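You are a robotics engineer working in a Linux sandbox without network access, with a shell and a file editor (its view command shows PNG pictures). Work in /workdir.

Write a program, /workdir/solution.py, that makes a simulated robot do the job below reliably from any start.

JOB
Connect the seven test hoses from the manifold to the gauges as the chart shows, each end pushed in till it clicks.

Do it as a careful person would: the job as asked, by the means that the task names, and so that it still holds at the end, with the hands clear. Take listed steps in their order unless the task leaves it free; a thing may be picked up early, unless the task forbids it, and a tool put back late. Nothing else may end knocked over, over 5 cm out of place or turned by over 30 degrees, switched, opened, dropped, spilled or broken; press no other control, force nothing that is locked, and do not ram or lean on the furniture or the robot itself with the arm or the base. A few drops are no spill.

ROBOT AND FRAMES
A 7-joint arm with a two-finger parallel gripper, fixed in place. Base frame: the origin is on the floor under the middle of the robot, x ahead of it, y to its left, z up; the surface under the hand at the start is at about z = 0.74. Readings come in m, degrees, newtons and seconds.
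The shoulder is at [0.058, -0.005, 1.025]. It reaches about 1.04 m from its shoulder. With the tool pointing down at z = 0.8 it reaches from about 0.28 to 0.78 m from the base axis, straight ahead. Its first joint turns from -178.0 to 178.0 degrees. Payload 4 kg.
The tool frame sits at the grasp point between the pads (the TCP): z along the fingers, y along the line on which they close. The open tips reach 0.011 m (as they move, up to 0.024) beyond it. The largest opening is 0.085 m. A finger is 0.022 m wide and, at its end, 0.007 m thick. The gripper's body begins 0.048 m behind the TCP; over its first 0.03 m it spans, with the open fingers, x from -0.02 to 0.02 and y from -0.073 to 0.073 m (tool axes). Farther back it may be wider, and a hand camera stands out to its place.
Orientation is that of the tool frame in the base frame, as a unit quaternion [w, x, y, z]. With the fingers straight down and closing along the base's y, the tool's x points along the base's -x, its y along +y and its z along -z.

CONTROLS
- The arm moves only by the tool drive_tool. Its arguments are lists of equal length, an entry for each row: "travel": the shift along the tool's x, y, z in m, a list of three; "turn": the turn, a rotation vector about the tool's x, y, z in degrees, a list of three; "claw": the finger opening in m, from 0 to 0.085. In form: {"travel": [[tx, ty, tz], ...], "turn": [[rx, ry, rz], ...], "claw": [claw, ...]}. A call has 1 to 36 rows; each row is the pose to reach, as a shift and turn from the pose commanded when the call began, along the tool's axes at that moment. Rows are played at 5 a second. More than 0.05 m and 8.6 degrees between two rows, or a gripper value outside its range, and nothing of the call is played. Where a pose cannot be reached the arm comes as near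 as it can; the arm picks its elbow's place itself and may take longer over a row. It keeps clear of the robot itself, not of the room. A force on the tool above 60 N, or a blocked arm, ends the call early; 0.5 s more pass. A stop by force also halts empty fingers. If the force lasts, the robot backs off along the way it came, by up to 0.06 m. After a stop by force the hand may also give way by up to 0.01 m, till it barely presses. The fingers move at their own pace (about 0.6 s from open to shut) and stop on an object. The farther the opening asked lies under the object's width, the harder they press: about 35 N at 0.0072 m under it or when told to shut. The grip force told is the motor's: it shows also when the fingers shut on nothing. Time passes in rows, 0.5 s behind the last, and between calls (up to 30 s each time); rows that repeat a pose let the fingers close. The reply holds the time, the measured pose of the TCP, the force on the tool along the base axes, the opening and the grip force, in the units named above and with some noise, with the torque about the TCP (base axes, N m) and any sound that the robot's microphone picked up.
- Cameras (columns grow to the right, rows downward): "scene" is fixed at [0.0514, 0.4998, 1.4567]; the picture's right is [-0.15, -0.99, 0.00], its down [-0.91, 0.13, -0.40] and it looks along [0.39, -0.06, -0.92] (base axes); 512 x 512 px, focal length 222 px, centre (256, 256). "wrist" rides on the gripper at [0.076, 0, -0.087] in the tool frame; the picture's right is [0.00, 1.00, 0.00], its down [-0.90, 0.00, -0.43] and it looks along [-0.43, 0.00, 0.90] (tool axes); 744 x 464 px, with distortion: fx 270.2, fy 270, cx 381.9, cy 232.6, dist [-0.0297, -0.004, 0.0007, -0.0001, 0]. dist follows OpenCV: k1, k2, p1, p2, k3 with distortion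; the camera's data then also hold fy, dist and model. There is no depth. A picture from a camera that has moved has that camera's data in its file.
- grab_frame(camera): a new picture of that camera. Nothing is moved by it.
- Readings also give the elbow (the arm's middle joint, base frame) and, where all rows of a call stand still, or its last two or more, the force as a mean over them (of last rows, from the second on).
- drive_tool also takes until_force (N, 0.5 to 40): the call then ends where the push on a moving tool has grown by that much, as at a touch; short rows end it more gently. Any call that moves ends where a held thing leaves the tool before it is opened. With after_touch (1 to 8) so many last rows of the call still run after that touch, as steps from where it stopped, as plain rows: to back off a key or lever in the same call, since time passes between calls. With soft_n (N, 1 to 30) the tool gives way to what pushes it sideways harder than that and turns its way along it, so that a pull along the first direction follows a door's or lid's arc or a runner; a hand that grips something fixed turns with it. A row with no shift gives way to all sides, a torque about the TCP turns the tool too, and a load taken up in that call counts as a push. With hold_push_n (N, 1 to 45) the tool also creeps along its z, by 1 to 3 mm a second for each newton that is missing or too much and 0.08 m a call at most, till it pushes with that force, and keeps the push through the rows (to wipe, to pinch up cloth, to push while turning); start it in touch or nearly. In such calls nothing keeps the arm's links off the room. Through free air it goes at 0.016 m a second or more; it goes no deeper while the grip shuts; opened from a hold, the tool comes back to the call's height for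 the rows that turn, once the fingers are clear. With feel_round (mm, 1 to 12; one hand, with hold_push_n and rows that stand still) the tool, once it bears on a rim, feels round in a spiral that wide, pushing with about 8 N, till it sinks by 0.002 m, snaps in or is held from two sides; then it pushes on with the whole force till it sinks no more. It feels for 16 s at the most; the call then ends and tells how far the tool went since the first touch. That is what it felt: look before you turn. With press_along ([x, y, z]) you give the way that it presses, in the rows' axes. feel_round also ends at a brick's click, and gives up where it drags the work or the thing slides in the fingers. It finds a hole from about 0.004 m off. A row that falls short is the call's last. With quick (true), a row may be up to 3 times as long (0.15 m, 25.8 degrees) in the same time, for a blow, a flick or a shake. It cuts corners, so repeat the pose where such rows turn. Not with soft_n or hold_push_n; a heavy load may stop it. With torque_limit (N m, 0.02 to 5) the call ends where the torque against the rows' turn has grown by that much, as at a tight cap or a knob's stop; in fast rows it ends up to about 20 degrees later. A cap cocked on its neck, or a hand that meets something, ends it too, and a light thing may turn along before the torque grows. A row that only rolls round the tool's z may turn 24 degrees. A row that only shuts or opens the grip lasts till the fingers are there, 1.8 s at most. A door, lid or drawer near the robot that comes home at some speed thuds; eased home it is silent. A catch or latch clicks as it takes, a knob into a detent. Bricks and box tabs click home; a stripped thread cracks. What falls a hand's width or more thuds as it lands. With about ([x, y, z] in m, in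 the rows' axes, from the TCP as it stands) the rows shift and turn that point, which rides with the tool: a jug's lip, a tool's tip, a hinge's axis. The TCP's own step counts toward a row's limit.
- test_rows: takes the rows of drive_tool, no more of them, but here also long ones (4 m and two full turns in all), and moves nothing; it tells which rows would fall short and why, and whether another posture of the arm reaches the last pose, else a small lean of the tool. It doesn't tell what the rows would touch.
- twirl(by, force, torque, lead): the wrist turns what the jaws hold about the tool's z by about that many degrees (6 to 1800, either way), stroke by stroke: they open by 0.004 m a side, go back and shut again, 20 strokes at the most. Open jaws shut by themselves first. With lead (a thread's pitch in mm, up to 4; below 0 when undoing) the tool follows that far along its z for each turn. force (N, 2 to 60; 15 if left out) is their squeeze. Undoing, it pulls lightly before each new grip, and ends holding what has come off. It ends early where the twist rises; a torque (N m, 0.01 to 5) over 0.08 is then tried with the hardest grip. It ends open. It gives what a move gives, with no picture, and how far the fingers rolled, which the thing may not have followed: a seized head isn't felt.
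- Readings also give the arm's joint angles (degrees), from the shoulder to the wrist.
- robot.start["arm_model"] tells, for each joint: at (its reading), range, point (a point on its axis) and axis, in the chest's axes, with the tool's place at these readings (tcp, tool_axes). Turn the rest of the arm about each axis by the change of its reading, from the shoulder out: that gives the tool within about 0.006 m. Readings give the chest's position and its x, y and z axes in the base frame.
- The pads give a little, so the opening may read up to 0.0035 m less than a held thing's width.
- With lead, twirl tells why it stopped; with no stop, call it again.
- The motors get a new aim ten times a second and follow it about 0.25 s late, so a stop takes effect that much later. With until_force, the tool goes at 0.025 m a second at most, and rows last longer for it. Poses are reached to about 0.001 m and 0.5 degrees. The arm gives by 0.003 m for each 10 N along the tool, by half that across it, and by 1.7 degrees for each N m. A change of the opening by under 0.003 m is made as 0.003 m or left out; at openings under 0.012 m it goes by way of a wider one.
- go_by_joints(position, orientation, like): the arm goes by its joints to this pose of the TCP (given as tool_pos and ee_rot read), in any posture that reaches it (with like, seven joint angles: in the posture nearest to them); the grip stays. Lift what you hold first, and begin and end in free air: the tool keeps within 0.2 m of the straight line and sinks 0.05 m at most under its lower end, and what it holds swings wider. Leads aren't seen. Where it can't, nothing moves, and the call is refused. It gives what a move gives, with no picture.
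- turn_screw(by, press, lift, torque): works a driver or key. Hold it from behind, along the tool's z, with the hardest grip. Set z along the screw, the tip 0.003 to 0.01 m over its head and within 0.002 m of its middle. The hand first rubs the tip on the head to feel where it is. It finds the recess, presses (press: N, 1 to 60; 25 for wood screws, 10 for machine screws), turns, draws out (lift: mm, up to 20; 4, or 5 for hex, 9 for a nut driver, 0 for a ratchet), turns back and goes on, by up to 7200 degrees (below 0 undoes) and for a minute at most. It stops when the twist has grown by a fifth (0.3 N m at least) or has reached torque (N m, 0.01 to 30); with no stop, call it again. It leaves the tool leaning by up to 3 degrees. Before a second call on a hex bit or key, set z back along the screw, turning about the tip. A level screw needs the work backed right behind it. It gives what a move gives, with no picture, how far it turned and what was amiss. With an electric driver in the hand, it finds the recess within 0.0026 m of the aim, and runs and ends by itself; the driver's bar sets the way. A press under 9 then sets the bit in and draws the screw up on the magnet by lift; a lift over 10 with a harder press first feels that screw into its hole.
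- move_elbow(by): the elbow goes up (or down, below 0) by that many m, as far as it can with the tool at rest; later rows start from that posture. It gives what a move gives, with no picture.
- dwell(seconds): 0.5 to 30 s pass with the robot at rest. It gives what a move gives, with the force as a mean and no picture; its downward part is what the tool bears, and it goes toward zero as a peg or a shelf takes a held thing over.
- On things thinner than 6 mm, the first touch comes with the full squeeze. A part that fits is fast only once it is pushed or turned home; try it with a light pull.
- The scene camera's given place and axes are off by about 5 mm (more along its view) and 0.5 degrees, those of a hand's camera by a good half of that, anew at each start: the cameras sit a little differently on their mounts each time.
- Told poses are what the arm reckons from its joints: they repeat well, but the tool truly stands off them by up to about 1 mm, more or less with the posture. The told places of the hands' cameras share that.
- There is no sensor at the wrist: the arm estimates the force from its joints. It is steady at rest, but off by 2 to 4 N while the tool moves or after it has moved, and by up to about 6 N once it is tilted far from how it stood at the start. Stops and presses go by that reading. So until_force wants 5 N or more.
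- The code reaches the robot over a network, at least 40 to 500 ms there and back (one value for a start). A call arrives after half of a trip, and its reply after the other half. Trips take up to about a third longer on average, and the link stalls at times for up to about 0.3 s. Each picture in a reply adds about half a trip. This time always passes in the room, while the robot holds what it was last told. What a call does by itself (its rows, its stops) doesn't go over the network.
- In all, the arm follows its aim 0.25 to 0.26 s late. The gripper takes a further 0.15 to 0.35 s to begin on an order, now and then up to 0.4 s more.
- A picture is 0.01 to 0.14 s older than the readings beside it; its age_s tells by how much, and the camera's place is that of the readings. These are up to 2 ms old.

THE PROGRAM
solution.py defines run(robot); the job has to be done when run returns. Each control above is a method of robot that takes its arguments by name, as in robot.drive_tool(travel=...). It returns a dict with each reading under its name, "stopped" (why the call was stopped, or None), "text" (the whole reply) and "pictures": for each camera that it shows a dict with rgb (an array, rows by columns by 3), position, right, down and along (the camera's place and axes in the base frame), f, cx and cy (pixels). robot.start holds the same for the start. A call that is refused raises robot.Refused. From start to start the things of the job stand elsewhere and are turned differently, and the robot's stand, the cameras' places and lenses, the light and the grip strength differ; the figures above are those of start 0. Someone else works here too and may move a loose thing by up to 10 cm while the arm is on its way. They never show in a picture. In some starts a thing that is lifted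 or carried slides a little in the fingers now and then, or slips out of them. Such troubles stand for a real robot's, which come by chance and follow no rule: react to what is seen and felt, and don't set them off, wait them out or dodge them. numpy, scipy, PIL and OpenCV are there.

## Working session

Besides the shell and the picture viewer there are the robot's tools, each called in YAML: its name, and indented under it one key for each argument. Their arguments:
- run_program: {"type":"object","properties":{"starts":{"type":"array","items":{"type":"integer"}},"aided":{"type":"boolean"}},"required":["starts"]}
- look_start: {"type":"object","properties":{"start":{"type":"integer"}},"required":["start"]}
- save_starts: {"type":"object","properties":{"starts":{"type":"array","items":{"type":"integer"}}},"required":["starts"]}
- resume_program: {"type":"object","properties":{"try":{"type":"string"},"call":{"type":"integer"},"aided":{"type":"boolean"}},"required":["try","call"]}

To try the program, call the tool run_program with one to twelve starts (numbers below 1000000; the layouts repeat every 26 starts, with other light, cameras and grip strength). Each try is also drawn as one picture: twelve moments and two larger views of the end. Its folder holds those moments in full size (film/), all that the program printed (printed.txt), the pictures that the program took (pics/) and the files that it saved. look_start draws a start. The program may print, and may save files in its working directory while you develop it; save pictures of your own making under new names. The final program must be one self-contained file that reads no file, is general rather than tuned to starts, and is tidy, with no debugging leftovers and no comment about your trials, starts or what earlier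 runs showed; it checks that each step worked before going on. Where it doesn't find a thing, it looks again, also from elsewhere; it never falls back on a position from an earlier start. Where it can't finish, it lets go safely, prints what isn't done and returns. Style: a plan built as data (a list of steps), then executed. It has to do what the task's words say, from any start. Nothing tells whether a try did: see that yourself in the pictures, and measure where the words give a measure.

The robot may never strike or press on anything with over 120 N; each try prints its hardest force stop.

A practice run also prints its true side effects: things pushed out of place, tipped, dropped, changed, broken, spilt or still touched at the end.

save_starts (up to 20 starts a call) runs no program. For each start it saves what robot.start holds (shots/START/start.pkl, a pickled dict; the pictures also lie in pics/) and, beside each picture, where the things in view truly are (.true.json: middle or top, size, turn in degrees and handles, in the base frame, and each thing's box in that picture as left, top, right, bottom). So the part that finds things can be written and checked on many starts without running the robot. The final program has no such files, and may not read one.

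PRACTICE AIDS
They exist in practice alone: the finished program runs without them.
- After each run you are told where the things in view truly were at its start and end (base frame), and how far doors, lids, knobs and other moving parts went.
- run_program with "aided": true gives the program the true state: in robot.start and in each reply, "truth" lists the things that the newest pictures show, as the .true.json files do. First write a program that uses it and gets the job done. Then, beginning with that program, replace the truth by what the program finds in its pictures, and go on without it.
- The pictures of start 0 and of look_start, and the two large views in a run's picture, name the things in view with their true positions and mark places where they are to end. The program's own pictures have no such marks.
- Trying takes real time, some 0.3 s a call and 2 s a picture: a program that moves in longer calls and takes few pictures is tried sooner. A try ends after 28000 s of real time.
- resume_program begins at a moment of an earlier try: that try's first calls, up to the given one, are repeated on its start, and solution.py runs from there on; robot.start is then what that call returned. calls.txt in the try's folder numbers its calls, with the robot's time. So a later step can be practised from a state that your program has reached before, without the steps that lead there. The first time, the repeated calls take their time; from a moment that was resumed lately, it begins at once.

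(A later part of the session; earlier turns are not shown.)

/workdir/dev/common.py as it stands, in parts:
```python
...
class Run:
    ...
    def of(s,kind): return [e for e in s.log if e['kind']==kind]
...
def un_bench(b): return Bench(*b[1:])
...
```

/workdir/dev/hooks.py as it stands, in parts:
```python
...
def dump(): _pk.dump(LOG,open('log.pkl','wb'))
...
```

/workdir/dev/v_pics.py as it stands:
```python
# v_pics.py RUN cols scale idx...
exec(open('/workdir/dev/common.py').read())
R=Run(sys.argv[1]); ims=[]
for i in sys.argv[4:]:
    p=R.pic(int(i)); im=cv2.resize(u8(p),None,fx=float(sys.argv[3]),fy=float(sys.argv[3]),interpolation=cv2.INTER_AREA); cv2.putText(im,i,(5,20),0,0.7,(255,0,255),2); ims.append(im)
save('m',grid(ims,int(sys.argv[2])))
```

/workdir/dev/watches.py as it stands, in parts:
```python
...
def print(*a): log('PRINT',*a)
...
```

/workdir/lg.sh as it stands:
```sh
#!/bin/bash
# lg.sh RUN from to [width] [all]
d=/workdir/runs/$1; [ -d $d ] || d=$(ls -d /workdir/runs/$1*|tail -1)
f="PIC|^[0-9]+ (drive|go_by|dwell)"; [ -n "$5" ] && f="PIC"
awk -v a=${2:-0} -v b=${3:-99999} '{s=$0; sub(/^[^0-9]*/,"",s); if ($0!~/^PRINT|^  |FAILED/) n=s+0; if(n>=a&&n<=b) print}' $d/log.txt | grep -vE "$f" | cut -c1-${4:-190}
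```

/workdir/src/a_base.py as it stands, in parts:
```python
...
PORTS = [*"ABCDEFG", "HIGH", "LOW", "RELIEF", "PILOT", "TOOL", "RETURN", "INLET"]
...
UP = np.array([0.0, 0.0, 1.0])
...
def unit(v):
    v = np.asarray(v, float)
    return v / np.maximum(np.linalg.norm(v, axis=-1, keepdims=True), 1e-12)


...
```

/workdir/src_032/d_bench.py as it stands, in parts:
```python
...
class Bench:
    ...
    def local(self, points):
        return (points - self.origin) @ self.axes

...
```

```bash
cd /workdir && export OMP_NUM_THREADS=1 OPENBLAS_NUM_THREADS=1 && python3 dev/t_tr.py 3:367:378 3:385:395 3:441:451 19:696:707 19:723:733 19:744:754 | cut -c1-150
```

```text
--- 3:367:378
367 d (-54 129 98) F(0 -0 0) o44.9 
368 d (-53 130 70) F(1 0 0) o44.9 
369 d (-53 130 70) F(1 0 0) o3.1  | pick o 0.0031 curl -1.0 [-4.8  0.1 12.7] pitch 89.9 yaw 0.1 0.00  | combing_line (45.1 -63.2 25.9)(194.5 -87.4 25.
370 d (-56 123 128) F(1 1 0) o3.1 yel~(-59 84 97) yel(-135 81 21)t37 ora(-172 63 7)t90
371 d (-43 113 183) F(0 0 -1) o3.1 yel~(-40 85 121) yel(-54 86 36)t30
372 d (39 -59 202) F(0 1 -1) o3.1 yel~(26 -21 140) yel(33 9 69)t22
373 d (46 -64 76) F(1 -1 -1) o3.1 yel~(28 -19 81) yel(23 35 43)t39
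374 d (45 -63 24) F(1 0 1) o3.1 yel~(25 -23 53) yel(9 36 45)t58 | *
375 d (45 -63 26) F(1 -0 1) o8.8 yel(1 42 37)t64
376 d (134 -76 28) F(-6 3 1) o9.2 yel~(78 -39 49) yel(45 -17 49)t90 yel(-41 -2 56)t9 | *
377 d (133 -75 29) F(-3 1 1) o29.9 
378 d (137 -78 106) F(-0 -0 -1) o29.9 yel~(77 -34 84) yel(40 -17 51)t87 yel(-43 -1 56)t5
--- 3:385:395
385 d (48 -77 96) F(0 1 -2) o44.9 
386 d (49 -77 68) F(-0 -0 -0) o44.9 
387 d (49 -77 69) F(1 -0 -1) o4.4 yel(32 -10 51)t100 | pick o 0.0044 curl 0.3 [-4.3  0.3 12.8] pitch 70.0 yaw -0.3 0.00  | combing_line (-11.3 -72.5 2
388 d (9 -34 163) F(2 1 -1) o4.4 yel~(16 -13 112) yel(4 41 21)t38 yel(-45 -0 56)t3
389 d (-24 -47 173) F(2 0 -1) o4.4 yel~(-3 -19 118)
390 d (-11 -72 76) F(1 -1 -0) o4.4 yel~(6 -35 65) yel(-2 53 18)t49
391 d (-11 -72 25) F(1 -1 6) o4.4 yel~(6 -37 41) yel(6 56 18)t49
392 d (-11 -72 24) F(0 1 2) o8.8 
393 d (105 -76 28) F(-4 4 2) o9.2 yel~(52 -34 52) yel(21 50 41)t82 yel(-42 -2 56)t9 | *
394 d (104 -76 28) F(-2 1 0) o29.9 yel(18 49 39)t79
395 d (107 -78 107) F(-1 -0 -1) o29.9 yel~(54 -32 92) yel(21 36 41)t62 yel(-43 -1 57)t4
--- 3:441:451
441 d (-190 -45 91) F(0 0 -1) o45.2 ora(-194 112 7)t90
442 d (-191 -45 63) F(-0 -1 0) o45.2 
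443 d (-191 -45 63) F(0 -1 0) o4.1  | pick o 0.0041 curl 1.0 [-6.1 -0.1  5.4] pitch 90.0 yaw -0.1 0.00  | combing_line (-135.1 63.2 25.9)(-284.5 87.4 
444 d (-193 -44 206) F(1 0 -1) o4.1 yel~(-143 -36 153) yel(-252 -48 117)t19 ora(-252 -9 7)t90
445 d (-134 67 205) F(0 1 -1) o4.1 yel~(-112 34 161) yel(-194 75 119)t15
446 d (-135 63 76) F(1 -1 0) o4.1 yel~(-116 31 73) yel(-228 55 18)t51
447 d (-135 64 24) F(2 0 2) o4.1 yel~(-115 30 48) yel(-241 50 8)t89
448 d (-135 63 24) F(2 1 -0) o8.2 yel(-233 55 7)t90
449 d (-285 86 25) F(3 0 0) o8.8 yel~(-162 36 65) yel(-317 95 11)t71
450 d (-285 87 25) F(2 1 0) o30.3 yel~(-119 -37 49) yel(-180 44 7)t90
451 d (-285 87 105) F(1 -1 -2) o30.3 
--- 19:696:707
696 d (202 69 94) F(3 -0 2) o44.9 
697 d (202 69 66) F(3 -0 1) o44.9 
698 d (202 69 66) F(3 -0 1) o4.4  | pick o 0.0044 curl 1.0 [-7.9  1.   5.5] pitch 89.9 yaw -0.4 0.00  | combing_line (69.3 -77.3 25.9)(-156.3 -65.9 25
699 d (172 60 107) F(3 0 -1) o4.4 red~(363 22 3) red(263 -4 7)t90 ora~(164 27 73)
700 d (149 55 163) F(1 -1 1) o4.4 red(254 28 7)t90 ora~(140 50 103)
701 d (73 -58 180) F(1 2 0) o4.4 ora~(94 -20 131)
702 d (69 -76 76) F(1 3 2) o4.4 ora~(92 -32 84)
703 d (69 -76 24) F(1 2 4) o4.4 ora~(86 -33 56)
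704 d (69 -76 24) F(1 2 0) o8.8 
705 d (-40 -68 27) F(4 3 2) o8.8 ora~(15 -33 52) | *
706 d (-41 -68 27) F(3 2 1) o29.9 
707 d (-41 -68 107) F(3 1 2) o29.9 ora~(16 -28 89)
--- 19:723:733
723 d (-32 -43 176) F(1 1 1) o44.9 
724 d (-32 -43 149) F(2 -0 2) o44.9 
725 d (-32 -43 149) F(2 -0 2) o4.4  | pick o 0.0044 curl 1.0 [-8.3  0.  13.3] pitch 109.9 yaw -0.1 0.00  | combing_line (110.7 -77.3 25.9)(336.3 -66.1
726 d (2 -49 181) F(0 2 3) o4.4 ora~(47 -33 115)
727 d (98 -68 206) F(-1 1 1) o4.4 ora~(104 -41 131)
728 d (111 -76 76) F(1 -0 1) o4.4 ora~(96 -42 51)
729 d (111 -77 32) F(2 1 5) o4.4  | *
730 d (111 -76 33) F(1 1 2) o8.8 
731 d (270 -64 36) F(-5 2 1) o8.8 ora~(186 -35 42) | *
732 d (268 -64 36) F(-1 2 1) o29.9 ora~(91 -79 50)
733 d (273 -66 115) F(0 -1 -0) o29.9 
--- 19:744:754
744 d (93 -150 88) F(1 1 1) o44.9 
745 d (93 -150 60) F(0 1 -0) o44.9 
746 d (93 -150 61) F(0 1 -0) o4.4  | pick o 0.0044 curl -1.0 [-2.3  0.4 13.9] pitch 49.6 yaw 0.1 0.00  | combing_line (189.7 46.4 25.9)(285.4 163.8 25
747 d (92 -123 175) F(1 3 0) o4.4 ora~(80 -82 104)
748 d (173 45 200) F(-0 -1 3) o4.4 ora~(149 7 133)
749 d (189 47 75) F(2 -1 2) o4.4 ora~(147 -3 60)
750 d (189 48 29) F(-1 1 3) o4.4 ora~(151 -2 45) | *
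751 d (190 47 29) F(-0 2 1) o8.8 
752 d (285 164 29) F(1 1 1) o8.8 ora~(153 -53 79)
753 d (285 164 29) F(1 1 1) o29.6 
754 d (284 165 109) F(1 3 2) o29.6 
```

```bash
cd /workdir && export OMP_NUM_THREADS=1 OPENBLAS_NUM_THREADS=1 && python3 dev/t_tr.py 1:212:217 1:238:252 16:80:96 17:368:392 | cut -c1-190
```

```text
--- 1:212:217
212 d (17 -80 180) F(0 2 -1) o17.6 bla~(114 -64 125)
213 d (67 -77 278) F(-0 1 -1) o17.6 bla~(144 -42 191)
214 d (121 -33 310) F(-1 1 -3) o17.6 bla~(166 -8 213)
215 d (60 86 293) F(-1 1 -1) o17.6 bla~(123 30 211)
216 d (16 125 214) F(1 1 -2) o17.6 bla~(87 46 185)
217 d (11 131 119) F(3 1 -2) o17.6 whi~(64 88 133) bla~(72 50 149)
--- 1:238:252
238 d (82 131 98) F(-1 -3 9) o8.8 
239 d (82 131 97) F(-1 -4 13) o9.2 
240 d (84 131 92) F(-0 -2 13) o8.8  | !!['heard: snap']
241 d (84 131 92) F(3 1 -1) o8.8  | push True depth 12.5 
242 d (83 130 92) F(2 0 -1) o22.1 
243 d (17 122 88) F(9 -0 -7) o22.1 whi~(33 90 127) whi(44 2 56)t6 whi(130 130 57)t12 | !!stopped in row 4: the arm was blocked | leave SETBACK the hand was stopped
244 d (22 121 86) F(2 -1 -5) o30.0 
245 d (26 116 111) F(18 -3 -19) o29.6  | recover  | t=595 make sure of the black hose | press_again G  | lean_toward G lean -30
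246 g (41 -3 331) F(1 0 -2) o30.0 whi~(116 21 106) whi(57 38 42)t76 whi(58 67 23)t29 | !!['heard: pop, pop'] | press_again SETBACK a plug was pulled out of its port
247 d (41 -3 330) F(1 0 -2) o30.0 
248 d (41 -3 331) F(1 0 -2) o30.0  | recover 
249 g (-94 -92 225) F(1 2 -2) o30.0 
251 g (1 -124 216) F(2 1 -2) o30.0 yel(282 211 7)t90
--- 16:80:96
80 | locate white 2 pics r1.92 (218.6 6.6 8.2) az-29 el1 s0.70 T(218.8 5.9 7.0) tilt 90 T(44.8 0.3 55.0) tilt 0 | plug_grasp cost 4.0 (218.6 6.6 7.5) az-29 el0 s0.70 tilt 35 roll 0 depth -1.
81 g (45 80 116) F(-0 -2 -1) o29.6 ora(-212 126 7)t90
83 d (45 81 82) F(0 -0 -3) o44.7 
84 d (46 81 54) F(-1 -1 1) o44.7 
85 d (46 81 54) F(-1 -1 1) o4.3 whi(219 5 7)t90 | pick o 0.0043 curl 1.0 [ 4.6 -0.4 10.7] pitch 34.9 yaw -0.1 0.00  | combing_line (39.7 -59.8 25.9)(284.6 -87.3 25.9) | carry (46 84 200) (44
86 d (42 51 162) F(2 -4 -8) o4.9 whi~(82 36 101) whi(209 12 13)t66
87 d (42 -29 168) F(2 1 -8) o4.3 whi~(75 -6 104) whi(195 21 13)t67 whi(43 -3 56)t7 | *
88 d (40 -13 169) F(-2 -1 -2) o4.3 
89 d (44 -50 93) F(-2 2 2) o4.3 whi~(76 -14 60) whi(204 19 10)t79 | *
90 d (43 -47 105) F(-2 -0 -2) o4.3  | carry SETBACK a hose is caught on something | comb SETBACK a hose is caught on something
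91 d (43 -46 104) F(-1 -1 -1) o31.9 
92 d (44 -46 127) F(-0 0 -2) o30.4 whi~(76 -12 82) whi(202 18 11)t74 | recover 
93 g (-27 -66 153) F(14 20 -21) o30.7 whi~(10 -19 99) whi(96 49 13)t66 whi(42 -5 57)t16
94 g (-32 -80 166) F(-1 0 -1) o29.9 whi~(-32 -43 43) whi(94 54 16)t56 whi(-39 -153 10)t82 | !!['heard: pop']
95 g (-38 -87 170) F(-0 -0 -2) o29.9 
--- 17:368:392
368 g (133 -140 156) F(0 0 -1) o29.7 
370 g (99 -268 202) F(1 1 -1) o29.7 
372 g (38 -130 205) F(1 0 -0) o29.7 
373 | locate yellow 6 pics r1.25  T(-44.2 -1.1 55.0) tilt 0 T(13.7 -195.4 -100.0) tilt 8 | plug_grasp none | hose_grasp cost 0.1 (-6.9 -118.2 71.1) az-85 el-3 s0.00 tilt 0 roll 0 depth 14.0 
374 g (-7 -125 138) F(2 1 -0) o29.7 
376 d (-6 -126 102) F(-1 2 -0) o44.9 
377 d (-5 -126 75) F(0 1 1) o44.9 
378 d (-6 -125 76) F(0 1 0) o3.2 yel(15 -193 -101)t7 | pick o 0.0032 curl -0.1 [-7.7  0.9  4.3] pitch 89.9 yaw -0.1 0.00  | combing_line (6.1 -61.6 25.9)(194.1 -88.5 25.9) | carry (-7 -118 2
379 d (-6 -114 98) F(0 2 -1) o3.2 yel~(-12 -99 60) yel(-8 -194 -70)t10
380 d (-6 -104 121) F(0 0 -2) o3.2 yel~(-17 -90 80) yel(-26 -191 -30)t27
381 d (-8 -102 135) F(-2 9 -5) o3.2 yel(-43 -3 56)t8 yel(-24 -188 -16)t36
382 d (-3 -102 129) F(-2 9 -4) o3.2 yel~(-5 -101 84) yel(-42 -5 57)t12 yel(-19 -189 -26)t31 | *
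383 d (-11 -103 139) F(-2 12 -8) o3.2 yel(-12 -188 -21)t32
384 d (-3 -101 133) F(-4 10 -6) o3.2 yel(-10 -188 -26)t29 | *
385 d (-12 -104 142) F(-4 14 -10) o3.2 yel(-6 -188 -21)t31
386 d (9 -66 77) F(2 1 -2) o3.2 yel~(29 -94 46) yel(16 2 49)t90 yel(36 -204 -40)t34 | !!['heard: pop'] | glide SETBACK a plug was pulled out of its port | carry SETBACK a plug was pulled out
387 d (9 -66 77) F(1 1 -2) o30.4 yel(17 7 50)t90 yel(35 -201 -54)t24
388 d (8 -66 130) F(-0 1 -3) o30.4 yel~(23 -97 85) yel(21 -4 55)t66 yel(27 -189 -21)t32 | recover 
389 g (-89 -91 225) F(2 -1 -2) o30.4 yel~(45 -175 -56) yel(16 -74 12)t70 yel(35 -196 -218)t7
391 g (-7 -110 216) F(-1 2 -1) o30.4 yel~(59 -167 -57) yel(90 -164 -216)t11
```

```bash
cd /workdir && export OMP_NUM_THREADS=1 OPENBLAS_NUM_THREADS=1 && python3 dev/t_tr.py 10:404:420 16:1108:1122 25:606:624 17:122:137 | cut -c1-190
```

```text
--- 10:404:420
404 d (-65 2 88) F(-3 -1 -1) o16.8 yel~(-37 50 89)
406 d (-66 2 81) F(-2 0 -0) o16.8 yel(43 128 57)t3
407 d (-66 2 81) F(-2 -0 -0) o16.8 
408 d (-66 3 71) F(-2 -0 2) o16.8  | * | enter depth 3.5 [-5.8  0.7 20.8] pitch 54.2 yaw 0.4 0.63 T(-45.6 -0.9 64.0) tilt 1 tool[-6.2 -0.  20.7]
409 d (-66 3 71) F(-2 -0 2) o16.8 
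410 d (-66 3 70) F(-3 -1 7) o16.8 
411 d (-66 3 67) F(-3 -3 8) o16.8 
412 d (-66 3 67) F(-4 -4 12) o16.8 
413 d (-66 3 67) F(-2 -0 2) o16.8  | push False depth 7.6 T(-45.6 -0.9 60.0) tilt 1
414 d (-66 3 67) F(-2 -0 2) o22.3 
415 d (-53 1 97) F(-2 -0 -2) o22.1 yel(-44 -3 63)t6
416 d (-53 1 98) F(-2 -1 -0) o16.3  | seat SETBACK the plug did not stay in port C
417 d (-53 1 133) F(-1 -1 -2) o16.3 yel~(-32 42 101) | resting_place (284.7 142.6 7.5) az28 el0 s1.00 | carry (-46 -0 200) (-14 45 275) (45 -20 295) (141 0 260) (237 143 160)
418 d (-51 8 239) F(-1 -1 0) o16.3 yel~(-39 51 164)
419 d (-46 35 287) F(-2 -1 -1) o15.6 yel~(-32 107 197)
420 d (2 22 299) F(-3 -2 -0) o15.6 yel~(26 112 223)
--- 16:1108:1122
1108 d (34 -18 80) F(-2 -0 -4) o17.1 yel(46 130 57)t3 gre(-90 130 55)t0
1109 d (33 -17 80) F(-2 0 -4) o17.1 
1110 d (34 -18 72) F(-2 -1 -2) o17.1  | *
1111 d (34 -19 68) F(-0 -2 4) o17.1  | enter depth 4.0 [-6.  -0.7 20.1] pitch 57.5 yaw -0.8 0.56 T(44.8 -1.1 64.0) tilt 3 tool[-7.1  0.  19.9]
1112 d (34 -19 69) F(1 -1 -1) o17.1 
1113 d (34 -18 68) F(1 -5 6) o17.1 
1114 d (35 -17 65) F(1 -7 6) o16.8 
1115 d (35 -17 65) F(2 -8 8) o16.8 
1116 d (35 -16 65) F(2 -8 10) o16.8 
1117 d (35 -18 65) F(0 -1 -1) o16.5  | push False depth 7.6 T(45.5 -0.4 60.0) tilt 1
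1118 d (33 -18 65) F(-2 -0 -3) o22.0 whi(44 -2 61)t4
1119 d (41 -7 98) F(-2 -3 -4) o22.0 whi~(140 23 64) whi(117 10 72)t85 ora~(16 38 106)
1120 d (41 -7 98) F(-2 -3 -3) o0.0 whi(113 16 54)t71 | seat SETBACK the plug did not stay in port E
1121 d (41 -7 98) F(-1 -3 -3) o29.6 
1122 d (41 -8 129) F(0 -4 -6) o29.6  | recover 
--- 25:606:624
606 d (110 -8 74) F(1 -3 10) o15.2 
607 d (110 -8 73) F(2 -1 12) o15.2 
608 d (109 -8 73) F(2 1 12) o15.2 
609 d (109 -9 74) F(1 3 10) o15.2 
610 d (109 -10 73) F(1 2 12) o15.2 
611 d (108 -11 73) F(1 4 12) o14.9 
612 d (108 -12 73) F(2 4 12) o14.9 
613 d (106 -11 72) F(3 -0 10) o14.9 ora(18 -185 -22)t33
614 d (104 -9 72) F(2 -1 10) o14.9 
615 d (109 -10 72) F(-1 2 1) o14.9  | push False depth 5.7 T(91.0 -0.4 62.0) tilt 41
616 d (109 -10 72) F(-1 2 0) o22.0 ora~(30 -85 35) ora(25 -186 -52)t17 ora(92 -2 64)t36
617 d (97 -3 99) F(-0 0 -1) o22.0 ora~(28 -82 48) ora(28 -186 -51)t21 ora(81 5 89)t33
618 d (96 -3 99) F(-0 0 -0) o14.9 ora(29 -188 -50)t25
619 d (96 -3 99) F(-0 0 -0) o14.9 
620 d (96 -4 94) F(0 -0 0) o14.9 
621 d (97 -3 91) F(0 -0 1) o14.9  | push SETBACK the plug is not in port F | seat SETBACK the plug is not in port F
622 d (97 -4 126) F(1 1 -2) o14.9 yel~(43 50 114) ora~(34 -78 67) ora(30 -192 -49)t29 | resting_place (240.0 120.0 7.5) az150 el0 s1.00 | carry (90 -0 168) (-104 -80 -30)h (-104 -80 35)h (68
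623 d (95 -14 204) F(-1 1 0) o14.9 yel~(46 46 100) ora~(41 -81 115) ora(34 -190 -17)t47
624 d (-93 -32 298) F(-1 -1 1) o14.9 ora~(-124 -53 193) ora(-108 -71 23)t31
--- 17:122:137
122 d (151 121 68) F(-6 -10 14) o14.7 
123 d (151 121 68) F(-5 -12 15) o14.7 
124 d (151 121 68) F(-5 -13 14) o14.7 
125 d (151 121 68) F(-4 -15 15) o14.7 
126 d (151 121 68) F(-4 -16 14) o14.7 
127 d (151 121 68) F(-4 -16 14) o14.7 
128 d (151 121 68) F(-3 -18 15) o14.7 
129 d (151 121 68) F(-3 -18 14) o14.7 
130 d (151 121 68) F(-2 -15 13) o14.7 
131 d (151 121 68) F(-1 -14 13) o14.7 
132 d (151 121 68) F(-0 -13 12) o14.7 
133 d (151 121 68) F(1 -12 13) o14.7 
134 d (150 120 69) F(-3 3 2) o14.7  | push False depth 4.1 T(135.5 128.9 64.0) tilt 4 | seat SETBACK the plug sticks at the mouth of port INLET
135 d (151 119 103) F(0 -0 -4) o14.7 whi~(108 49 148) | resting_place (263.7 -98.8 7.5) az-24 el0 s1.00 | carry (136 128 200) (104 84 275) (45 -20 295) (132 -99 260) (220 -99 160)
136 d (142 148 213) F(-1 -0 -2) o14.7 whi~(87 48 186)
137 d (112 60 290) F(2 -2 -2) o14.7 whi~(59 8 209)
```

```bash
cd /workdir && export OMP_NUM_THREADS=1 OPENBLAS_NUM_THREADS=1 && python3 dev/t_tr.py 24:147:168 24:268:275 24:548:558 4:358:364 4:632:637 17:1372:1380 17:1400:1408| cut -c1-230; ./lg.sh 034_start6 238 262 200
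```

```text
--- 24:147:168
147 | locate black 2 pics r2.35 (166.7 77.7 7.3) az154 el1 s0.73 | (151.8 41.2 7.2) az152 el2 s0.59  | plug_grasp cost 0.0 (166.7 77.7 7.5) az154 el0 s0.73 tilt 56 roll 0 depth 0.0 claw 28 flip 1
148 g (179 71 145) F(1 -4 -2) o29.5 
149 g (179 71 84) F(0 -2 -1) o29.5 
151 d (179 71 49) F(2 -3 1) o29.5 
152 d (180 73 48) F(3 -3 2) o26.8  | * | pick SETBACK the fingers came down on something
153 d (179 71 48) F(2 -3 3) o30.1 
154 d (178 71 129) F(1 -1 -2) o30.1  | recover 
155 g (166 -63 171) F(1 -1 -1) o30.1 
156 g (166 -63 110) F(1 -2 -0) o30.1 
158 g (273 45 115) F(-1 -2 -2) o30.1 
159 | locate black 2 pics r2.46 (152.1 42.1 10.0) az149 el5 s0.71 | (166.7 78.0 6.5) az154 el0 s0.75  | plug_grasp cost 0.0 (166.7 78.0 7.5) az154 el0 s0.75 tilt 56 roll 0 depth 0.0 claw 28 flip 1
160 g (179 72 144) F(1 -2 -1) o30.1 
161 g (179 72 84) F(-0 -2 1) o30.1 
163 d (179 71 49) F(1 -2 -0) o26.8 
164 d (180 71 47) F(2 -3 1) o27.2  | * | pick SETBACK the fingers came down on something
165 d (179 71 48) F(2 -4 1) o30.1 
166 d (179 71 130) F(1 -2 -1) o30.1  | recover 
167 g (175 -58 171) F(0 -1 -2) o30.1 
168 g (175 -58 110) F(-1 -1 -0) o30.1 
--- 24:268:275
268 g (307 -64 190) F(0 -1 0) o29.5 
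269 | locate black 2 pics r1.96 (240.6 -78.1 6.7) az18 el-2 s0.68  | plug_grasp cost 1.2 (240.6 -78.1 7.5) az18 el0 s0.68 tilt 45 roll 0 depth 0.0 claw 28 flip 1
270 g (230 -82 146) F(0 0 -2) o29.5 
271 g (230 -81 87) F(0 -2 -1) o29.5 
273 d (232 -82 51) F(0 -1 -1) o29.5 
274 d (232 -81 34) F(-0 -0 -1) o26.8  | * | pick SETBACK the fingers came down on something
275 d (232 -82 33) F(-1 -1 -1) o30.1 
--- 24:548:558
548 d (88 -23 77) F(2 -0 -2) o14.8 
549 d (88 -22 74) F(1 -0 -0) o14.8  | *
550 d (89 -23 73) F(-0 -1 1) o14.8  | *
551 d (87 -22 78) F(2 -1 -2) o14.8 
552 d (87 -21 73) F(1 -2 -0) o14.8  | *
553 d (88 -22 73) F(0 -1 1) o14.8  | *
554 d (89 -21 77) F(-0 -2 -0) o14.8 
555 d (89 -20 74) F(2 -2 0) o14.8  | *
556 d (89 -20 73) F(2 -3 8) o14.8 
557 d (89 -21 73) F(1 -1 -0) o14.8  | enter SETBACK the plug did not find port F
558 d (89 -20 108) F(2 -4 -1) o14.8 ora~(149 41 96) | resting_place (240.0 210.0 7.5) az105 el0 s1.00 | carry (92 -0 168) (292 -73 -30)h (292 -73 35)h (301 -17 25)h (301 -17 -20)h (264 119 157)
--- 4:358:364
358 g (48 -81 94) F(-1 1 -1) o29.6 
360 d (47 -83 60) F(-0 2 0) o29.6 
361 d (48 -83 34) F(0 1 -1) o29.6 
362 d (48 -83 34) F(0 1 -1) o17.3  | pick o 0.0173 curl 0.0 [-6.3 -0.8 20.8] pitch 45.2 yaw -0.3 0.74 T(49.1 -84.6 12.0) tilt 69 tool[-6.5 -0.  21. | lean_toward RELIEF lean -170 | carry (13 -84 160) (-61 -84 260) (-135 -20 295) (
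363 d (38 -79 67) F(1 2 1) o0.0 red(32 -79 12)t68 | glide SETBACK the hand was stopped | carry SETBACK the hand was stopped
364 d (38 -79 66) F(1 2 1) o29.9 
--- 4:632:637
632 d (-209 144 54) F(1 2 -0) o26.9 
633 d (-209 145 28) F(-1 2 2) o26.9 
634 d (-209 145 29) F(-1 2 2) o17.3  | pick o 0.0173 curl -1.0 [-5.6 -0.7 20.4] pitch 90.0 yaw -0.0 0.85 T(-215.4 144.3 8.0) tilt 90 tool[-6.1  0.1 2
635 d (-209 145 64) F(0 1 -2) o17.3  | resting_place (240.0 120.0 7.5) az150 el0 s1.00 | carry (-215 145 168) (-241 85 -30)h (-241 85 35)h (-240 -80 35)h (-80 -80 35)h (80 -80 35)h (240 -80 35)h (444
636 d (-207 146 116) F(1 3 0) o0.0 gre(-213 142 7)t90 | !!stopped in row 6: the held thing left the tool | glide SETBACK the hand was stopped | carry SETBACK the hand was stopped | lay_down SETBACK the hand was stopped
637 d (-207 145 116) F(2 1 -0) o29.9 
--- 17:1372:1380
1372 d (108 133 73) F(3 -11 10) o15.2 
1373 d (108 133 73) F(2 -12 10) o15.2 
1374 d (108 133 73) F(1 -13 11) o15.2 
1375 d (108 133 73) F(1 -14 11) o15.2 
1376 d (108 133 73) F(-1 -13 9) o15.2 
1377 d (108 133 73) F(-2 -15 11) o15.2 
1378 d (108 132 74) F(2 1 -0) o15.2  | push False depth 3.7  | seat SETBACK the plug sticks at the mouth of port RETURN
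1379 d (107 132 108) F(0 3 -3) o15.2  | resting_place (363.7 72.9 7.5) az18 el0 s1.00 | carry (87 130 200) (104 84 275) (135 -20 295) (226 0 260) (318 73 160)
1380 d (98 134 217) F(2 2 -3) o15.2 
--- 17:1400:1408
1400 d (274 44 181) F(3 3 -3) o16.8 
1401 d (211 5 280) F(2 3 -4) o16.8 
1402 d (137 -10 316) F(2 2 -3) o16.8 
1403 d (160 73 293) F(-1 0 -4) o16.8 
1404 d (168 128 214) F(1 2 -2) o16.8 
1405 d (167 128 121) F(-1 3 -1) o16.8 
1406 d (170 131 99) F(3 1 7) o14.7 whi(136 128 55)t2
1407 d (109 130 92) F(20 4 5) o14.7 whi~(91 47 52) whi(61 100 53)t105 ora(70 70 26)t44 | !!['heard: pop'] | enter SETBACK a plug was pulled out of its port
1408 d (108 129 127) F(-0 3 -3) o14.7 whi(59 103 52)t104 ora(71 72 26)t45 | resting_place (363.7 72.9 7.5) az18 el0 s1.00 | carry (91 130 200) (106 84 275) (135 -20 295) (226 0 260) (318 73 160)
< 238 press_again 0.2s G T(134.0 -0.3 55.0) tilt 1
===== 238 t=566 clear the way for the yellow hose
===== 238 t=566 plug in one end of the yellow hose
< 242 locate 2.4s yellow 2 pics r2.91 (223.9 142.3 7.8) az-172 el-0 s0.77 | (218.1 182.2 6.9) az-170 el4 s0.80 T(223.8 141.9 7.0) tilt 90 T(218.1 181.5 7.0) tilt 90
< 242 plug_grasp 0.2s cost 3.2 (223.9 142.3 7.5) az-172 el0 s0.77 tilt 10 roll 8 depth 0.0 claw 28 flip 1
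< 242 hose_grasp 1.4s cost 2.5 (388.4 170.3 3.0) az-145 el0 s0.00 tilt -40 roll 0 depth -3.7 claw 45 flip -1 along 0.144
< 244 pick SETBACK the yellow plug is no longer where it was
PRINT plug in one end of the yellow hose: the yellow plug is no longer where it was
< 246 recover 0.0s 
< 250 locate 1.8s yellow 2 pics r2.99 (224.0 142.1 5.9) az-172 el1 s0.83 | (218.4 182.0 6.6) az-172 el-1 s0.82 T(223.8 141.9 7.0) tilt 90 T(218.1 181.5 7.0) tilt 90
< 250 plug_grasp 0.2s cost 3.2 (224.0 142.1 7.5) az-172 el0 s0.83 tilt 10 roll 8 depth 0.0 claw 28 flip 1
< 250 hose_grasp 1.2s cost 2.6 (399.5 184.2 3.0) az-106 el0 s0.00 tilt -20 roll 0 depth -3.7 claw 45 flip -1 along 0.162
< 252 pick SETBACK the yellow plug is no longer where it was
PRINT plug in one end of the yellow hose: the yellow plug is no longer where it was
< 254 recover 0.0s 
< 258 locate 2.0s yellow 2 pics r3.02 (224.1 141.8 6.2) az-171 el0 s0.82 | (218.3 182.0 6.1) az-171 el1 s0.83 T(223.8 141.9 7.0) tilt 90 T(218.1 181.5 7.0) tilt 90
< 258 plug_grasp 0.2s cost 3.2 (224.1 141.8 7.5) az-171 el0 s0.82 tilt 10 roll 8 depth 0.0 claw 28 flip 1
< 258 hose_grasp 1.4s cost 2.5 (290.5 194.9 3.0) az-167 el0 s0.00 tilt -40 roll 0 depth -3.7 claw 45 flip -1 along 0.288
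```

```bash
cd /workdir && export OMP_NUM_THREADS=1 OPENBLAS_NUM_THREADS=1 && cat > /tmp/b.py <<'E'
exec(open('/workdir/dev/common.py').read())
import re
for s in (1,3,4,6,7,10,13,16,17,19,24,25):
    R=Run('034_start%d'%s); b=un_bench(R.of('state')[-1]['state']['bench']); M=R.of('move'); out=[]
    st=[e for e in R.of('state') if e['at']=='press_again']; en=[e for e in R.log if e['kind']=='press_again']
    def z(port,c0,c1):
        for m in (M if c1>c0 else M[::-1]):
            if min(c0,c1)<=m['call']<=max(c0,c1):
                for nm,p,t in m['truth']:
                    if 'plug' in nm and np.linalg.norm((np.array(p)-b.ports[port])[:2])<0.006: return '%.0f'%((p[2]-0.74)*1000)
        return '?'
    for e in st:
        p=e['args'][0]; c=e['call']; f=[x['call'] for x in en if x['call']>c and x['call']<c+60]
        out.append('%s %s>%s'%(PORTS[p][:3],z(p,c,c+3),z(p,f[0],f[0]-3) if f else '!'))
    last={}
    for m in M:
        for nm,p,t in m['truth']:
            if 'plug' in nm:
                k=np.linalg.norm((np.array(p)-b.ports)[:,:2],axis=1)
                if k.min()<0.006 and 0.79<p[2]<0.81: last[k.argmin()]=round((p[2]-0.74)*1000)
    print(s,' '.join(out),'| end',{PORTS[k]:v for k,v in last.items() if v!=55},len(last))
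E
python3 /tmp/b.py; python3 dev/v_pics.py 034_start6 2 1 243 251
```

```text
1 E 55>55 G ?>? G ?>? C 55>55 F ?>? A 55>55 D 55>55 B 55>55 | end {'E': 56, 'INLET': 58, 'A': 57, 'RELIEF': 57, 'D': 56} 13
3 E 55>55 G ?>? C 57>55 F ?>? A 55>55 D 55>55 B 55>55 | end {'E': 56, 'INLET': 57, 'C': 56} 12
4 C 55>55 F ?>? A 55>55 G ?>? E 55>55 D 55>55 B 55>55 | end {} 10
6 E 55>55 G 55>55 C ?>? F 55>55 A ?>? D 55>55 B 55>55 | end {} 14
7 E 55>55 G 55>55 C 55>55 F 55>55 A 55>55 D 55>55 B 55>55 | end {} 14
10 E 55>55 G ?>? TOO 57>55 F ?>? A 55>55 D 55>55 B 55>55 RET ?>? | end {'E': 56} 12
13 G ?>? E 55>55 C 55>55 F ?>? A 55>55 D 55>56 B 55>55 | end {'D': 56} 10
16 G 55>55 C ?>? F ?>? A 55>55 D 56>56 B 56>56 D 61>58 | end {'E': 61, 'INLET': 62, 'C': 56, 'TOOL': 57, 'F': 58, 'D': 59, 'B': 56} 13
17 E 55>55 G ?>? C 55>55 A ?>? D 55>55 B 55>55 | end {} 10
19 E 55>55 G ?>? C 55>55 F ?>? A 55>55 D 55>55 | end {} 9
24 E 55>55 G ?>? C 55>55 F ?>? A 55>55 D 55>56 B 55>55 | end {'INLET': 56, 'C': 56, 'A': 56, 'D': 56} 10
25 E 55>55 RET ?>? C 55>55 F 55>55 A 55>55 D 55>55 HIG 55>55 RET ?>? | end {} 14Traceback (most recent call last):
  File "/workdir/dev/v_pics.py", line 5, in <module>
    p=R.pic(int(i)); im=cv2.resize(u8(p),None,fx=float(sys.argv[3]),fy=float(sys.argv[3]),interpolation=cv2.INTER_AREA); cv2.putText(im,i,(5,20),0,0.7,(255,0,255),2); ims.append(im)
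  File "<string>", line 60, in pic
KeyError: 243
```

```bash
cd /workdir && export OMP_NUM_THREADS=1 OPENBLAS_NUM_THREADS=1 && cat > dev/t_l3.py <<'E'
exec(open('/workdir/dev/common.py').read())
rows=[]
for n in sys.argv[1:]:
    R=Run(n); b=un_bench(R.of('state')[-1]['state']['bench']); L=R.log
    for i,e in enumerate(L):
        if e['kind']!='first_port': continue
        port,lean,land=e['result']; st=[x for x in L[:i] if x['kind']=='state'][-1]['state']; curl=st['curl']
        nx=[x for x in L[i:] if x['kind']=='state' and x['at'] in('plug_grasp','recover')]
        if not nx or nx[0]['at']=='recover': continue
        h=nx[0]['state']['hoses'][st['colour']]
        if not h[2]: continue
        c=b.local(np.array(h[2][0][0])); P=b.local(b.ports[port]); w=unit((np.array(land)-P)*[1,1,0]); l=np.array(lean)@b.axes; bend=curl*np.cross(l,UP); d=(c-P)*[1,1,0]
        az=lambda v:np.degrees(np.arctan2(v[1],v[0])); rel=lambda v:(az(v)-az(w)+180)%360-180
        rows.append((n[-2:],st['colour'][:3],PORTS[port],az(w),rel(l),curl,bend@w,np.linalg.norm(d)*1000,rel(d),rel(np.array(h[2][0][1])@b.axes)))
rows.sort(key=lambda r:r[6])
for r in rows: print('%s %s %-5s way%5.0f leanrel%5.0f curl%5.1f dot%5.1f r%4.0f veer%4.0f head%5.0f'%r)
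pickle.dump(rows,open('/tmp/land.pkl','wb'))
E
python3 dev/t_l3.py 034_start{1,3,4,6,7,10,13,16,17,19,24,25}
```

```text
16 blu B     way -165 leanrel   85 curl -1.0 dot -1.0 r  82 veer  21 head   -8
t6 yel C     way  -25 leanrel  -95 curl  1.0 dot -1.0 r 184 veer   5 head  -21
t6 blu B     way -165 leanrel   85 curl -1.0 dot -1.0 r  65 veer  50 head   10
17 red A     way  -25 leanrel -105 curl  1.0 dot -1.0 r 244 veer   1 head   -4
13 blu B     way  145 leanrel  105 curl -1.0 dot -1.0 r  98 veer   1 head   15
10 blu B     way  155 leanrel  105 curl -1.0 dot -1.0 r  94 veer   0 head   15
t7 blu B     way  145 leanrel  105 curl -1.0 dot -1.0 r 104 veer  -3 head   16
t6 gre D     way  -25 leanrel  -95 curl  0.9 dot -0.9 r 237 veer   2 head   18
t6 red A     way  -30 leanrel -110 curl  1.0 dot -0.9 r  76 veer  -2 head   23
16 ora F     way  -15 leanrel -125 curl  1.0 dot -0.8 r 221 veer -18 head   11
t6 ora F     way   10 leanrel -130 curl  1.0 dot -0.8 r 225 veer -21 head    7
t4 bla G     way   45 leanrel  -95 curl  0.7 dot -0.7 r 130 veer  10 head  -32
17 bla G     way   20 leanrel -140 curl  0.9 dot -0.6 r 202 veer   4 head    4
24 red A     way  -25 leanrel -115 curl  0.4 dot -0.4 r 235 veer   1 head   20
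10 whi E     way   15 leanrel -165 curl  1.0 dot -0.3 r 117 veer  15 head  -21
17 yel C     way  -25 leanrel -115 curl  0.2 dot -0.2 r 184 veer   2 head   15
19 ora F     way  -20 leanrel -100 curl -0.0 dot  0.0 r 181 veer   1 head  -34
t1 whi E     way   -5 leanrel  175 curl  1.0 dot  0.1 r 161 veer  13 head  -22
19 whi E     way  -15 leanrel -165 curl -1.0 dot  0.3 r 185 veer   5 head  -31
25 bla RETURN way  -20 leanrel -160 curl -1.0 dot  0.3 r 179 veer   3 head  -40
t4 red A     way  -20 leanrel -160 curl -1.0 dot  0.3 r 203 veer  -4 head  -27
16 red A     way  -20 leanrel -160 curl -1.0 dot  0.3 r 216 veer  -1 head  -29
t1 ora F     way   25 leanrel -155 curl -1.0 dot  0.4 r 172 veer -11 head   21
t7 yel C     way  150 leanrel   90 curl  0.5 dot  0.5 r 185 veer  -2 head   37
t3 gre D     way  -25 leanrel -105 curl -0.5 dot  0.5 r 189 veer  -2 head  -26
t7 bla G     way   40 leanrel -100 curl -0.5 dot  0.5 r 105 veer   1 head  -22
10 ora F     way   25 leanrel -145 curl -1.0 dot  0.6 r 170 veer  -8 head  -22
17 ora F     way   35 leanrel -145 curl -1.0 dot  0.6 r 109 veer -21 head   27
10 yel TOOL  way   10 leanrel -140 curl -1.0 dot  0.6 r 183 veer  -7 head   23
24 gre D     way  -25 leanrel  -95 curl -0.7 dot  0.7 r 164 veer   1 head  -15
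17 whi E     way -155 leanrel  135 curl  1.0 dot  0.7 r 169 veer  11 head  -20
19 yel C     way -165 leanrel  135 curl  1.0 dot  0.7 r 199 veer   0 head   29
10 bla G     way   30 leanrel  -80 curl -0.7 dot  0.7 r  77 veer  38 head    4
17 blu B     way  -25 leanrel  -95 curl -0.7 dot  0.7 r 225 veer   0 head   58
24 ora F     way  -15 leanrel  -85 curl -0.7 dot  0.7 r  63 veer -47 head  -28
25 whi E     way  -20 leanrel -130 curl -1.0 dot  0.8 r 175 veer  16 head  -22
16 whi E     way  -10 leanrel -130 curl -1.0 dot  0.8 r 174 veer  12 head  -19
25 ora F     way -160 leanrel  130 curl  1.0 dot  0.8 r 185 veer  22 head   43
13 whi E     way  -15 leanrel -125 curl -1.0 dot  0.8 r 186 veer   0 head  -37
t3 whi E     way  -15 leanrel -125 curl -1.0 dot  0.8 r 161 veer   2 head  -41
17 bla G     way    5 leanrel -125 curl -1.0 dot  0.8 r 193 veer -19 head   22
13 gre D     way  -20 leanrel -100 curl -0.9 dot  0.8 r 195 veer   2 head  -45
25 yel C     way  155 leanrel   75 curl  0.9 dot  0.9 r 171 veer  -7 head   21
24 whi E     way  -20 leanrel -120 curl -1.0 dot  0.9 r 189 veer   3 head  -29
t7 whi E     way -160 leanrel  120 curl  1.0 dot  0.9 r 172 veer  10 head  -16
t6 whi E     way -160 leanrel  120 curl  1.0 dot  0.9 r 174 veer  22 head   -6
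t4 whi E     way  -15 leanrel -115 curl -1.0 dot  0.9 r 159 veer  15 head  -24
t7 ora F     way   35 leanrel -115 curl -1.0 dot  0.9 r 155 veer   0 head  -16
17 gre D     way -155 leanrel   65 curl  1.0 dot  0.9 r  64 veer  24 head   86
t1 blu B     way  150 leanrel  110 curl  1.0 dot  0.9 r 106 veer -17 head   30
25 gre D     way  -20 leanrel -110 curl -1.0 dot  0.9 r 229 veer -21 head  -47
t3 bla G     way -160 leanrel  110 curl  1.0 dot  0.9 r 198 veer  13 head   44
t4 yel C     way  -20 leanrel -110 curl -1.0 dot  0.9 r 176 veer -11 head  -51
19 bla G     way -160 leanrel  110 curl  1.0 dot  0.9 r 194 veer  12 head  -21
16 bla G     way -160 leanrel  110 curl  1.0 dot  0.9 r 187 veer  11 head  -22
24 bla G     way  -20 leanrel -110 curl -1.0 dot  0.9 r 131 veer -16 head   38
t1 bla G     way -160 leanrel  110 curl  1.0 dot  0.9 r 172 veer  10 head  -18
10 red A     way  160 leanrel  110 curl  1.0 dot  0.9 r 191 veer  -6 head   12
t6 bla G     way -160 leanrel  110 curl  1.0 dot  0.9 r 185 veer   9 head   42
24 yel C     way -180 leanrel  110 curl  1.0 dot  0.9 r 191 veer  10 head   38
t4 blu B     way  150 leanrel  110 curl  1.0 dot  0.9 r 126 veer  -7 head   53
13 bla G     way -160 leanrel  110 curl  1.0 dot  0.9 r 186 veer   9 head  -24
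25 blu HIGH  way -120 leanrel  -70 curl -1.0 dot  0.9 r 192 veer   2 head  -23
t3 blu B     way  145 leanrel  105 curl  1.0 dot  1.0 r 128 veer  -6 head   28
t3 red A     way  155 leanrel  105 curl  1.0 dot  1.0 r 195 veer  -3 head   17
t1 red A     way  165 leanrel  105 curl  1.0 dot  1.0 r 229 veer   4 head  -66
t1 yel C     way  145 leanrel  105 curl  1.0 dot  1.0 r 188 veer   1 head   21
16 yel C     way  175 leanrel   75 curl  1.0 dot  1.0 r 165 veer  -7 head   21
t3 yel C     way  165 leanrel   75 curl  1.0 dot  1.0 r 177 veer -13 head   19
13 red A     way  145 leanrel  105 curl  1.0 dot  1.0 r 210 veer   9 head   28
t3 ora F     way -160 leanrel  100 curl  1.0 dot  1.0 r 202 veer   6 head   23
t4 gre D     way  -20 leanrel -100 curl -1.0 dot  1.0 r 168 veer -10 head  -33
10 gre D     way  -20 leanrel -100 curl -1.0 dot  1.0 r 182 veer  -8 head  -41
t1 gre D     way  -20 leanrel -100 curl -1.0 dot  1.0 r 197 veer  -2 head  -35
t7 gre D     way  -20 leanrel -100 curl -1.0 dot  1.0 r 199 veer   2 head  -45
16 gre D     way  -20 leanrel -100 curl -1.0 dot  1.0 r 180 veer  -5 head  -24
19 gre D     way  -20 leanrel -100 curl -1.0 dot  1.0 r 172 veer  -6 head  -38
13 ora F     way   35 leanrel  -95 curl -1.0 dot  1.0 r 176 veer   3 head  -30
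25 red A     way  165 leanrel   85 curl  1.0 dot  1.0 r 185 veer   0 head   18
13 yel C     way  155 leanrel   85 curl  1.0 dot  1.0 r 174 veer  -9 head   12
t4 ora F     way   45 leanrel  -95 curl -1.0 dot  1.0 r 186 veer  -3 head  -11
24 blu B     way  -25 leanrel  -95 curl -1.0 dot  1.0 r 150 veer   3 head  -25
t7 red A     way  155 leanrel   95 curl  1.0 dot  1.0 r 192 veer  -4 head   17
19 red A     way -175 leanrel   85 curl  1.0 dot  1.0 r 176 veer  -4 head   23
```

```bash
cd /workdir && export OMP_NUM_THREADS=1 OPENBLAS_NUM_THREADS=1 && cat > /tmp/b.py <<'E'
exec(open('/workdir/dev/common.py').read())
F=[];G=[];N=[];S=[]
for s in (1,3,4,6,7,10,13,16,17,19,24,25):
    R=Run('034_start%d'%s); M={m['call']:m for m in R.of('move')}
    F+=[np.linalg.norm(m['F']) for m in M.values() if m['n']=='go_by_joints']
    for e in R.of('glide'):
        if len(e['args'])>2 and e['args'][2] and e['call'] in M:
            (S if e['result'] else G).append((round(np.linalg.norm(M[e['call']]['F']),1),s,e['call']))
    P=R.of('push')
    for a,e in zip(P,P[1:]):
        if e['args'][2]>20 : N.append((e['call']-a['call'],e['result'],s,e['call']))
print(np.percentile(F,[50,90,99,99.9]),len(F)); g=np.array(G)[:,0]; print(np.percentile(g,[50,90,99]),len(g),sorted(G)[-12:]); print(S)
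print(np.bincount([n[0] for n in N if n[1]])); print([n for n in N if not n[1] or n[0]>17])
E
python3 /tmp/b.py; python3 dev/t_tr.py 17:608:622 1:862:873 | cut -c1-200; grep -n PIC runs/034_start6/log.txt | awk -F'[: ]' '$2>240&&$2<256{printf $2" "}'
```

```text
[2.2316 3.6892 5.1591 6.0151] 2288
[2.5   3.9   5.326] 788 [(np.float64(5.1), 16, 109), (np.float64(5.1), 19, 474), (np.float64(5.2), 17, 1324), (np.float64(5.3), 17, 1460), (np.float64(5.5), 17, 1401), (np.float64(5.6), 10, 1073), (np.float64(5.6), 25, 452), (np.float64(6.3), 16, 1387), (np.float64(6.6), 17, 1459), (np.float64(9.1), 16, 86), (np.float64(9.3), 17, 674), (np.float64(9.9), 17, 381)]
[(np.float64(1.9), 1, 867), (np.float64(3.6), 1, 869), (np.float64(2.6), 1, 871), (np.float64(4.8), 10, 399), (np.float64(2.3), 16, 88), (np.float64(2.3), 16, 90), (np.float64(5.1), 16, 1045), (np.float64(5.1), 16, 1045), (np.float64(7.1), 16, 1047), (np.float64(8.8), 16, 1101), (np.float64(8.8), 16, 1101), (np.float64(5.3), 16, 1350), (np.float64(4.5), 16, 1352), (np.float64(4.5), 16, 1352), (np.float64(4.1), 16, 1354), (np.float64(4.1), 16, 1354), (np.float64(3.4), 16, 1386), (np.float64(3.4), 16, 1386), (np.float64(3.4), 16, 1386), (np.float64(14.5), 17, 383), (np.float64(14.5), 17, 383), (np.float64(14.5), 17, 383), (np.float64(17.7), 17, 385), (np.float64(2.4), 17, 617), (np.float64(1.4), 17, 619), (np.float64(1.2), 17, 621), (np.float64(5.4), 17, 676), (np.float64(8.5), 17, 678), (np.float64(8.2), 17, 680)]
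[ 0  0  0  0  0  0  0  2 25 56 26 13  8 10 10  6  1  5  2  1  2  1  0  0  0  1  1  1]
[(21, True, 1, 81), (25, True, 1, 408), (18, True, 3, 754), (19, True, 3, 1002), (18, True, 10, 981), (36, False, 16, 681), (27, True, 16, 708), (60, False, 16, 984), (36, False, 16, 1311), (36, False, 16, 1347), (36, False, 19, 523), (36, False, 19, 559), (36, False, 19, 641), (36, False, 19, 677), (26, True, 19, 892), (20, True, 24, 124), (20, True, 24, 433), (36, False, 25, 375), (36, False, 25, 411)]
--- 17:608:622
608 g (202 88 189) F(-0 2 -2) o29.7 
609 | locate orange 2 pics r1.48 (195.6 25.3 7.0) az62 el-2 s0.74  | plug_grasp cost 2.2 (195.6 25.3 7.5) az62 el0 s0.74 tilt 10 roll 0 depth 0.0 claw 28 flip 1
610 g (197 27 89) F(0 2 -1) o29.7 
612 d (197 27 54) F(-0 1 -0) o26.9 
613 d (197 27 30) F(0 2 2) o26.9 
614 d (196 28 32) F(0 1 3) o16.1  | pick o 0.0161 curl -0.8 [-5.9 -0.6 21.8] pitch 80.3 yaw -0.1 0.75 
615 d (197 28 65) F(1 0 -3) o16.1  | resting_place (308.7 -98.8 7.5) az-24 el0 s1.00 | carry (195 26 200) (158 17 275) (90 -20 295) (177 -99 260) (265 -99 160)
616 d (192 25 201) F(-2 1 -7) o15.6 ora~(122 -47 129) | *
617 d (194 26 188) F(-0 2 -2) o15.6 
618 d (180 22 206) F(-2 0 -8) o15.6  | *
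619 d (189 24 196) F(-1 1 -1) o15.6 
620 d (173 17 208) F(-1 0 -7) o15.6  | *
621 d (183 22 200) F(-0 0 -1) o15.6  | carry SETBACK a hose is caught on something | lay_down SETBACK a hose is caught on something
622 d (181 23 234) F(-2 3 -6) o15.2 ora~(116 -41 151) | !!['heard: pop'] | lay_down SETBACK a plug was pulled out of its port
--- 1:862:873
863 d (-169 72 64) F(1 1 1) o20.8 red~(-113 73 78)
864 d (-170 74 41) F(-0 0 4) o20.8 red~(-114 74 66) blu(-162 81 17)t55
865 d (-169 73 40) F(0 -0 3) o15.1  | pick o 0.0151 curl -0.6 [-6.9 -2.1 23.4] pitch 54.8 yaw 0.3 0.69 T(-161.6 79.3 16.0) tilt 56 tool[-7.2 -0.6 24 | lean_toward HIGH lean -150 | carry (-162 78 200) 
866 d (-162 75 208) F(3 -3 -5) o15.1 red~(-118 75 136) blu~(-51 63 149) | *
867 d (-164 75 194) F(1 0 -1) o15.1 
868 d (-153 56 223) F(2 -0 -7) o15.1 red~(-114 67 145) blu~(-46 55 158) | *
869 d (-158 64 214) F(2 -0 -3) o15.1 
870 d (-138 21 234) F(4 3 -7) o14.7 red~(-107 47 151) red(-47 127 56)t8 red(-135 0 57)t2 blu~(-42 46 169) | *
871 d (-145 32 230) F(0 0 -3) o14.7  | carry SETBACK a hose is caught on something
872 d (-138 37 257) F(8 7 -17) o14.7 red~(-107 55 173) red(-126 8 96)t16 | !!['heard: pop'] | lay_down SETBACK a plug was pulled out of its port
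873 d (-134 40 255) F(2 -0 -3) o29.6 red~(-94 52 79) red(-46 129 57)t4 red(-28 73 18)t52 blu~(-58 70 106) blu(-136 84 24)t26 | !!['heard: thud']
242 244 248 250 252 
```

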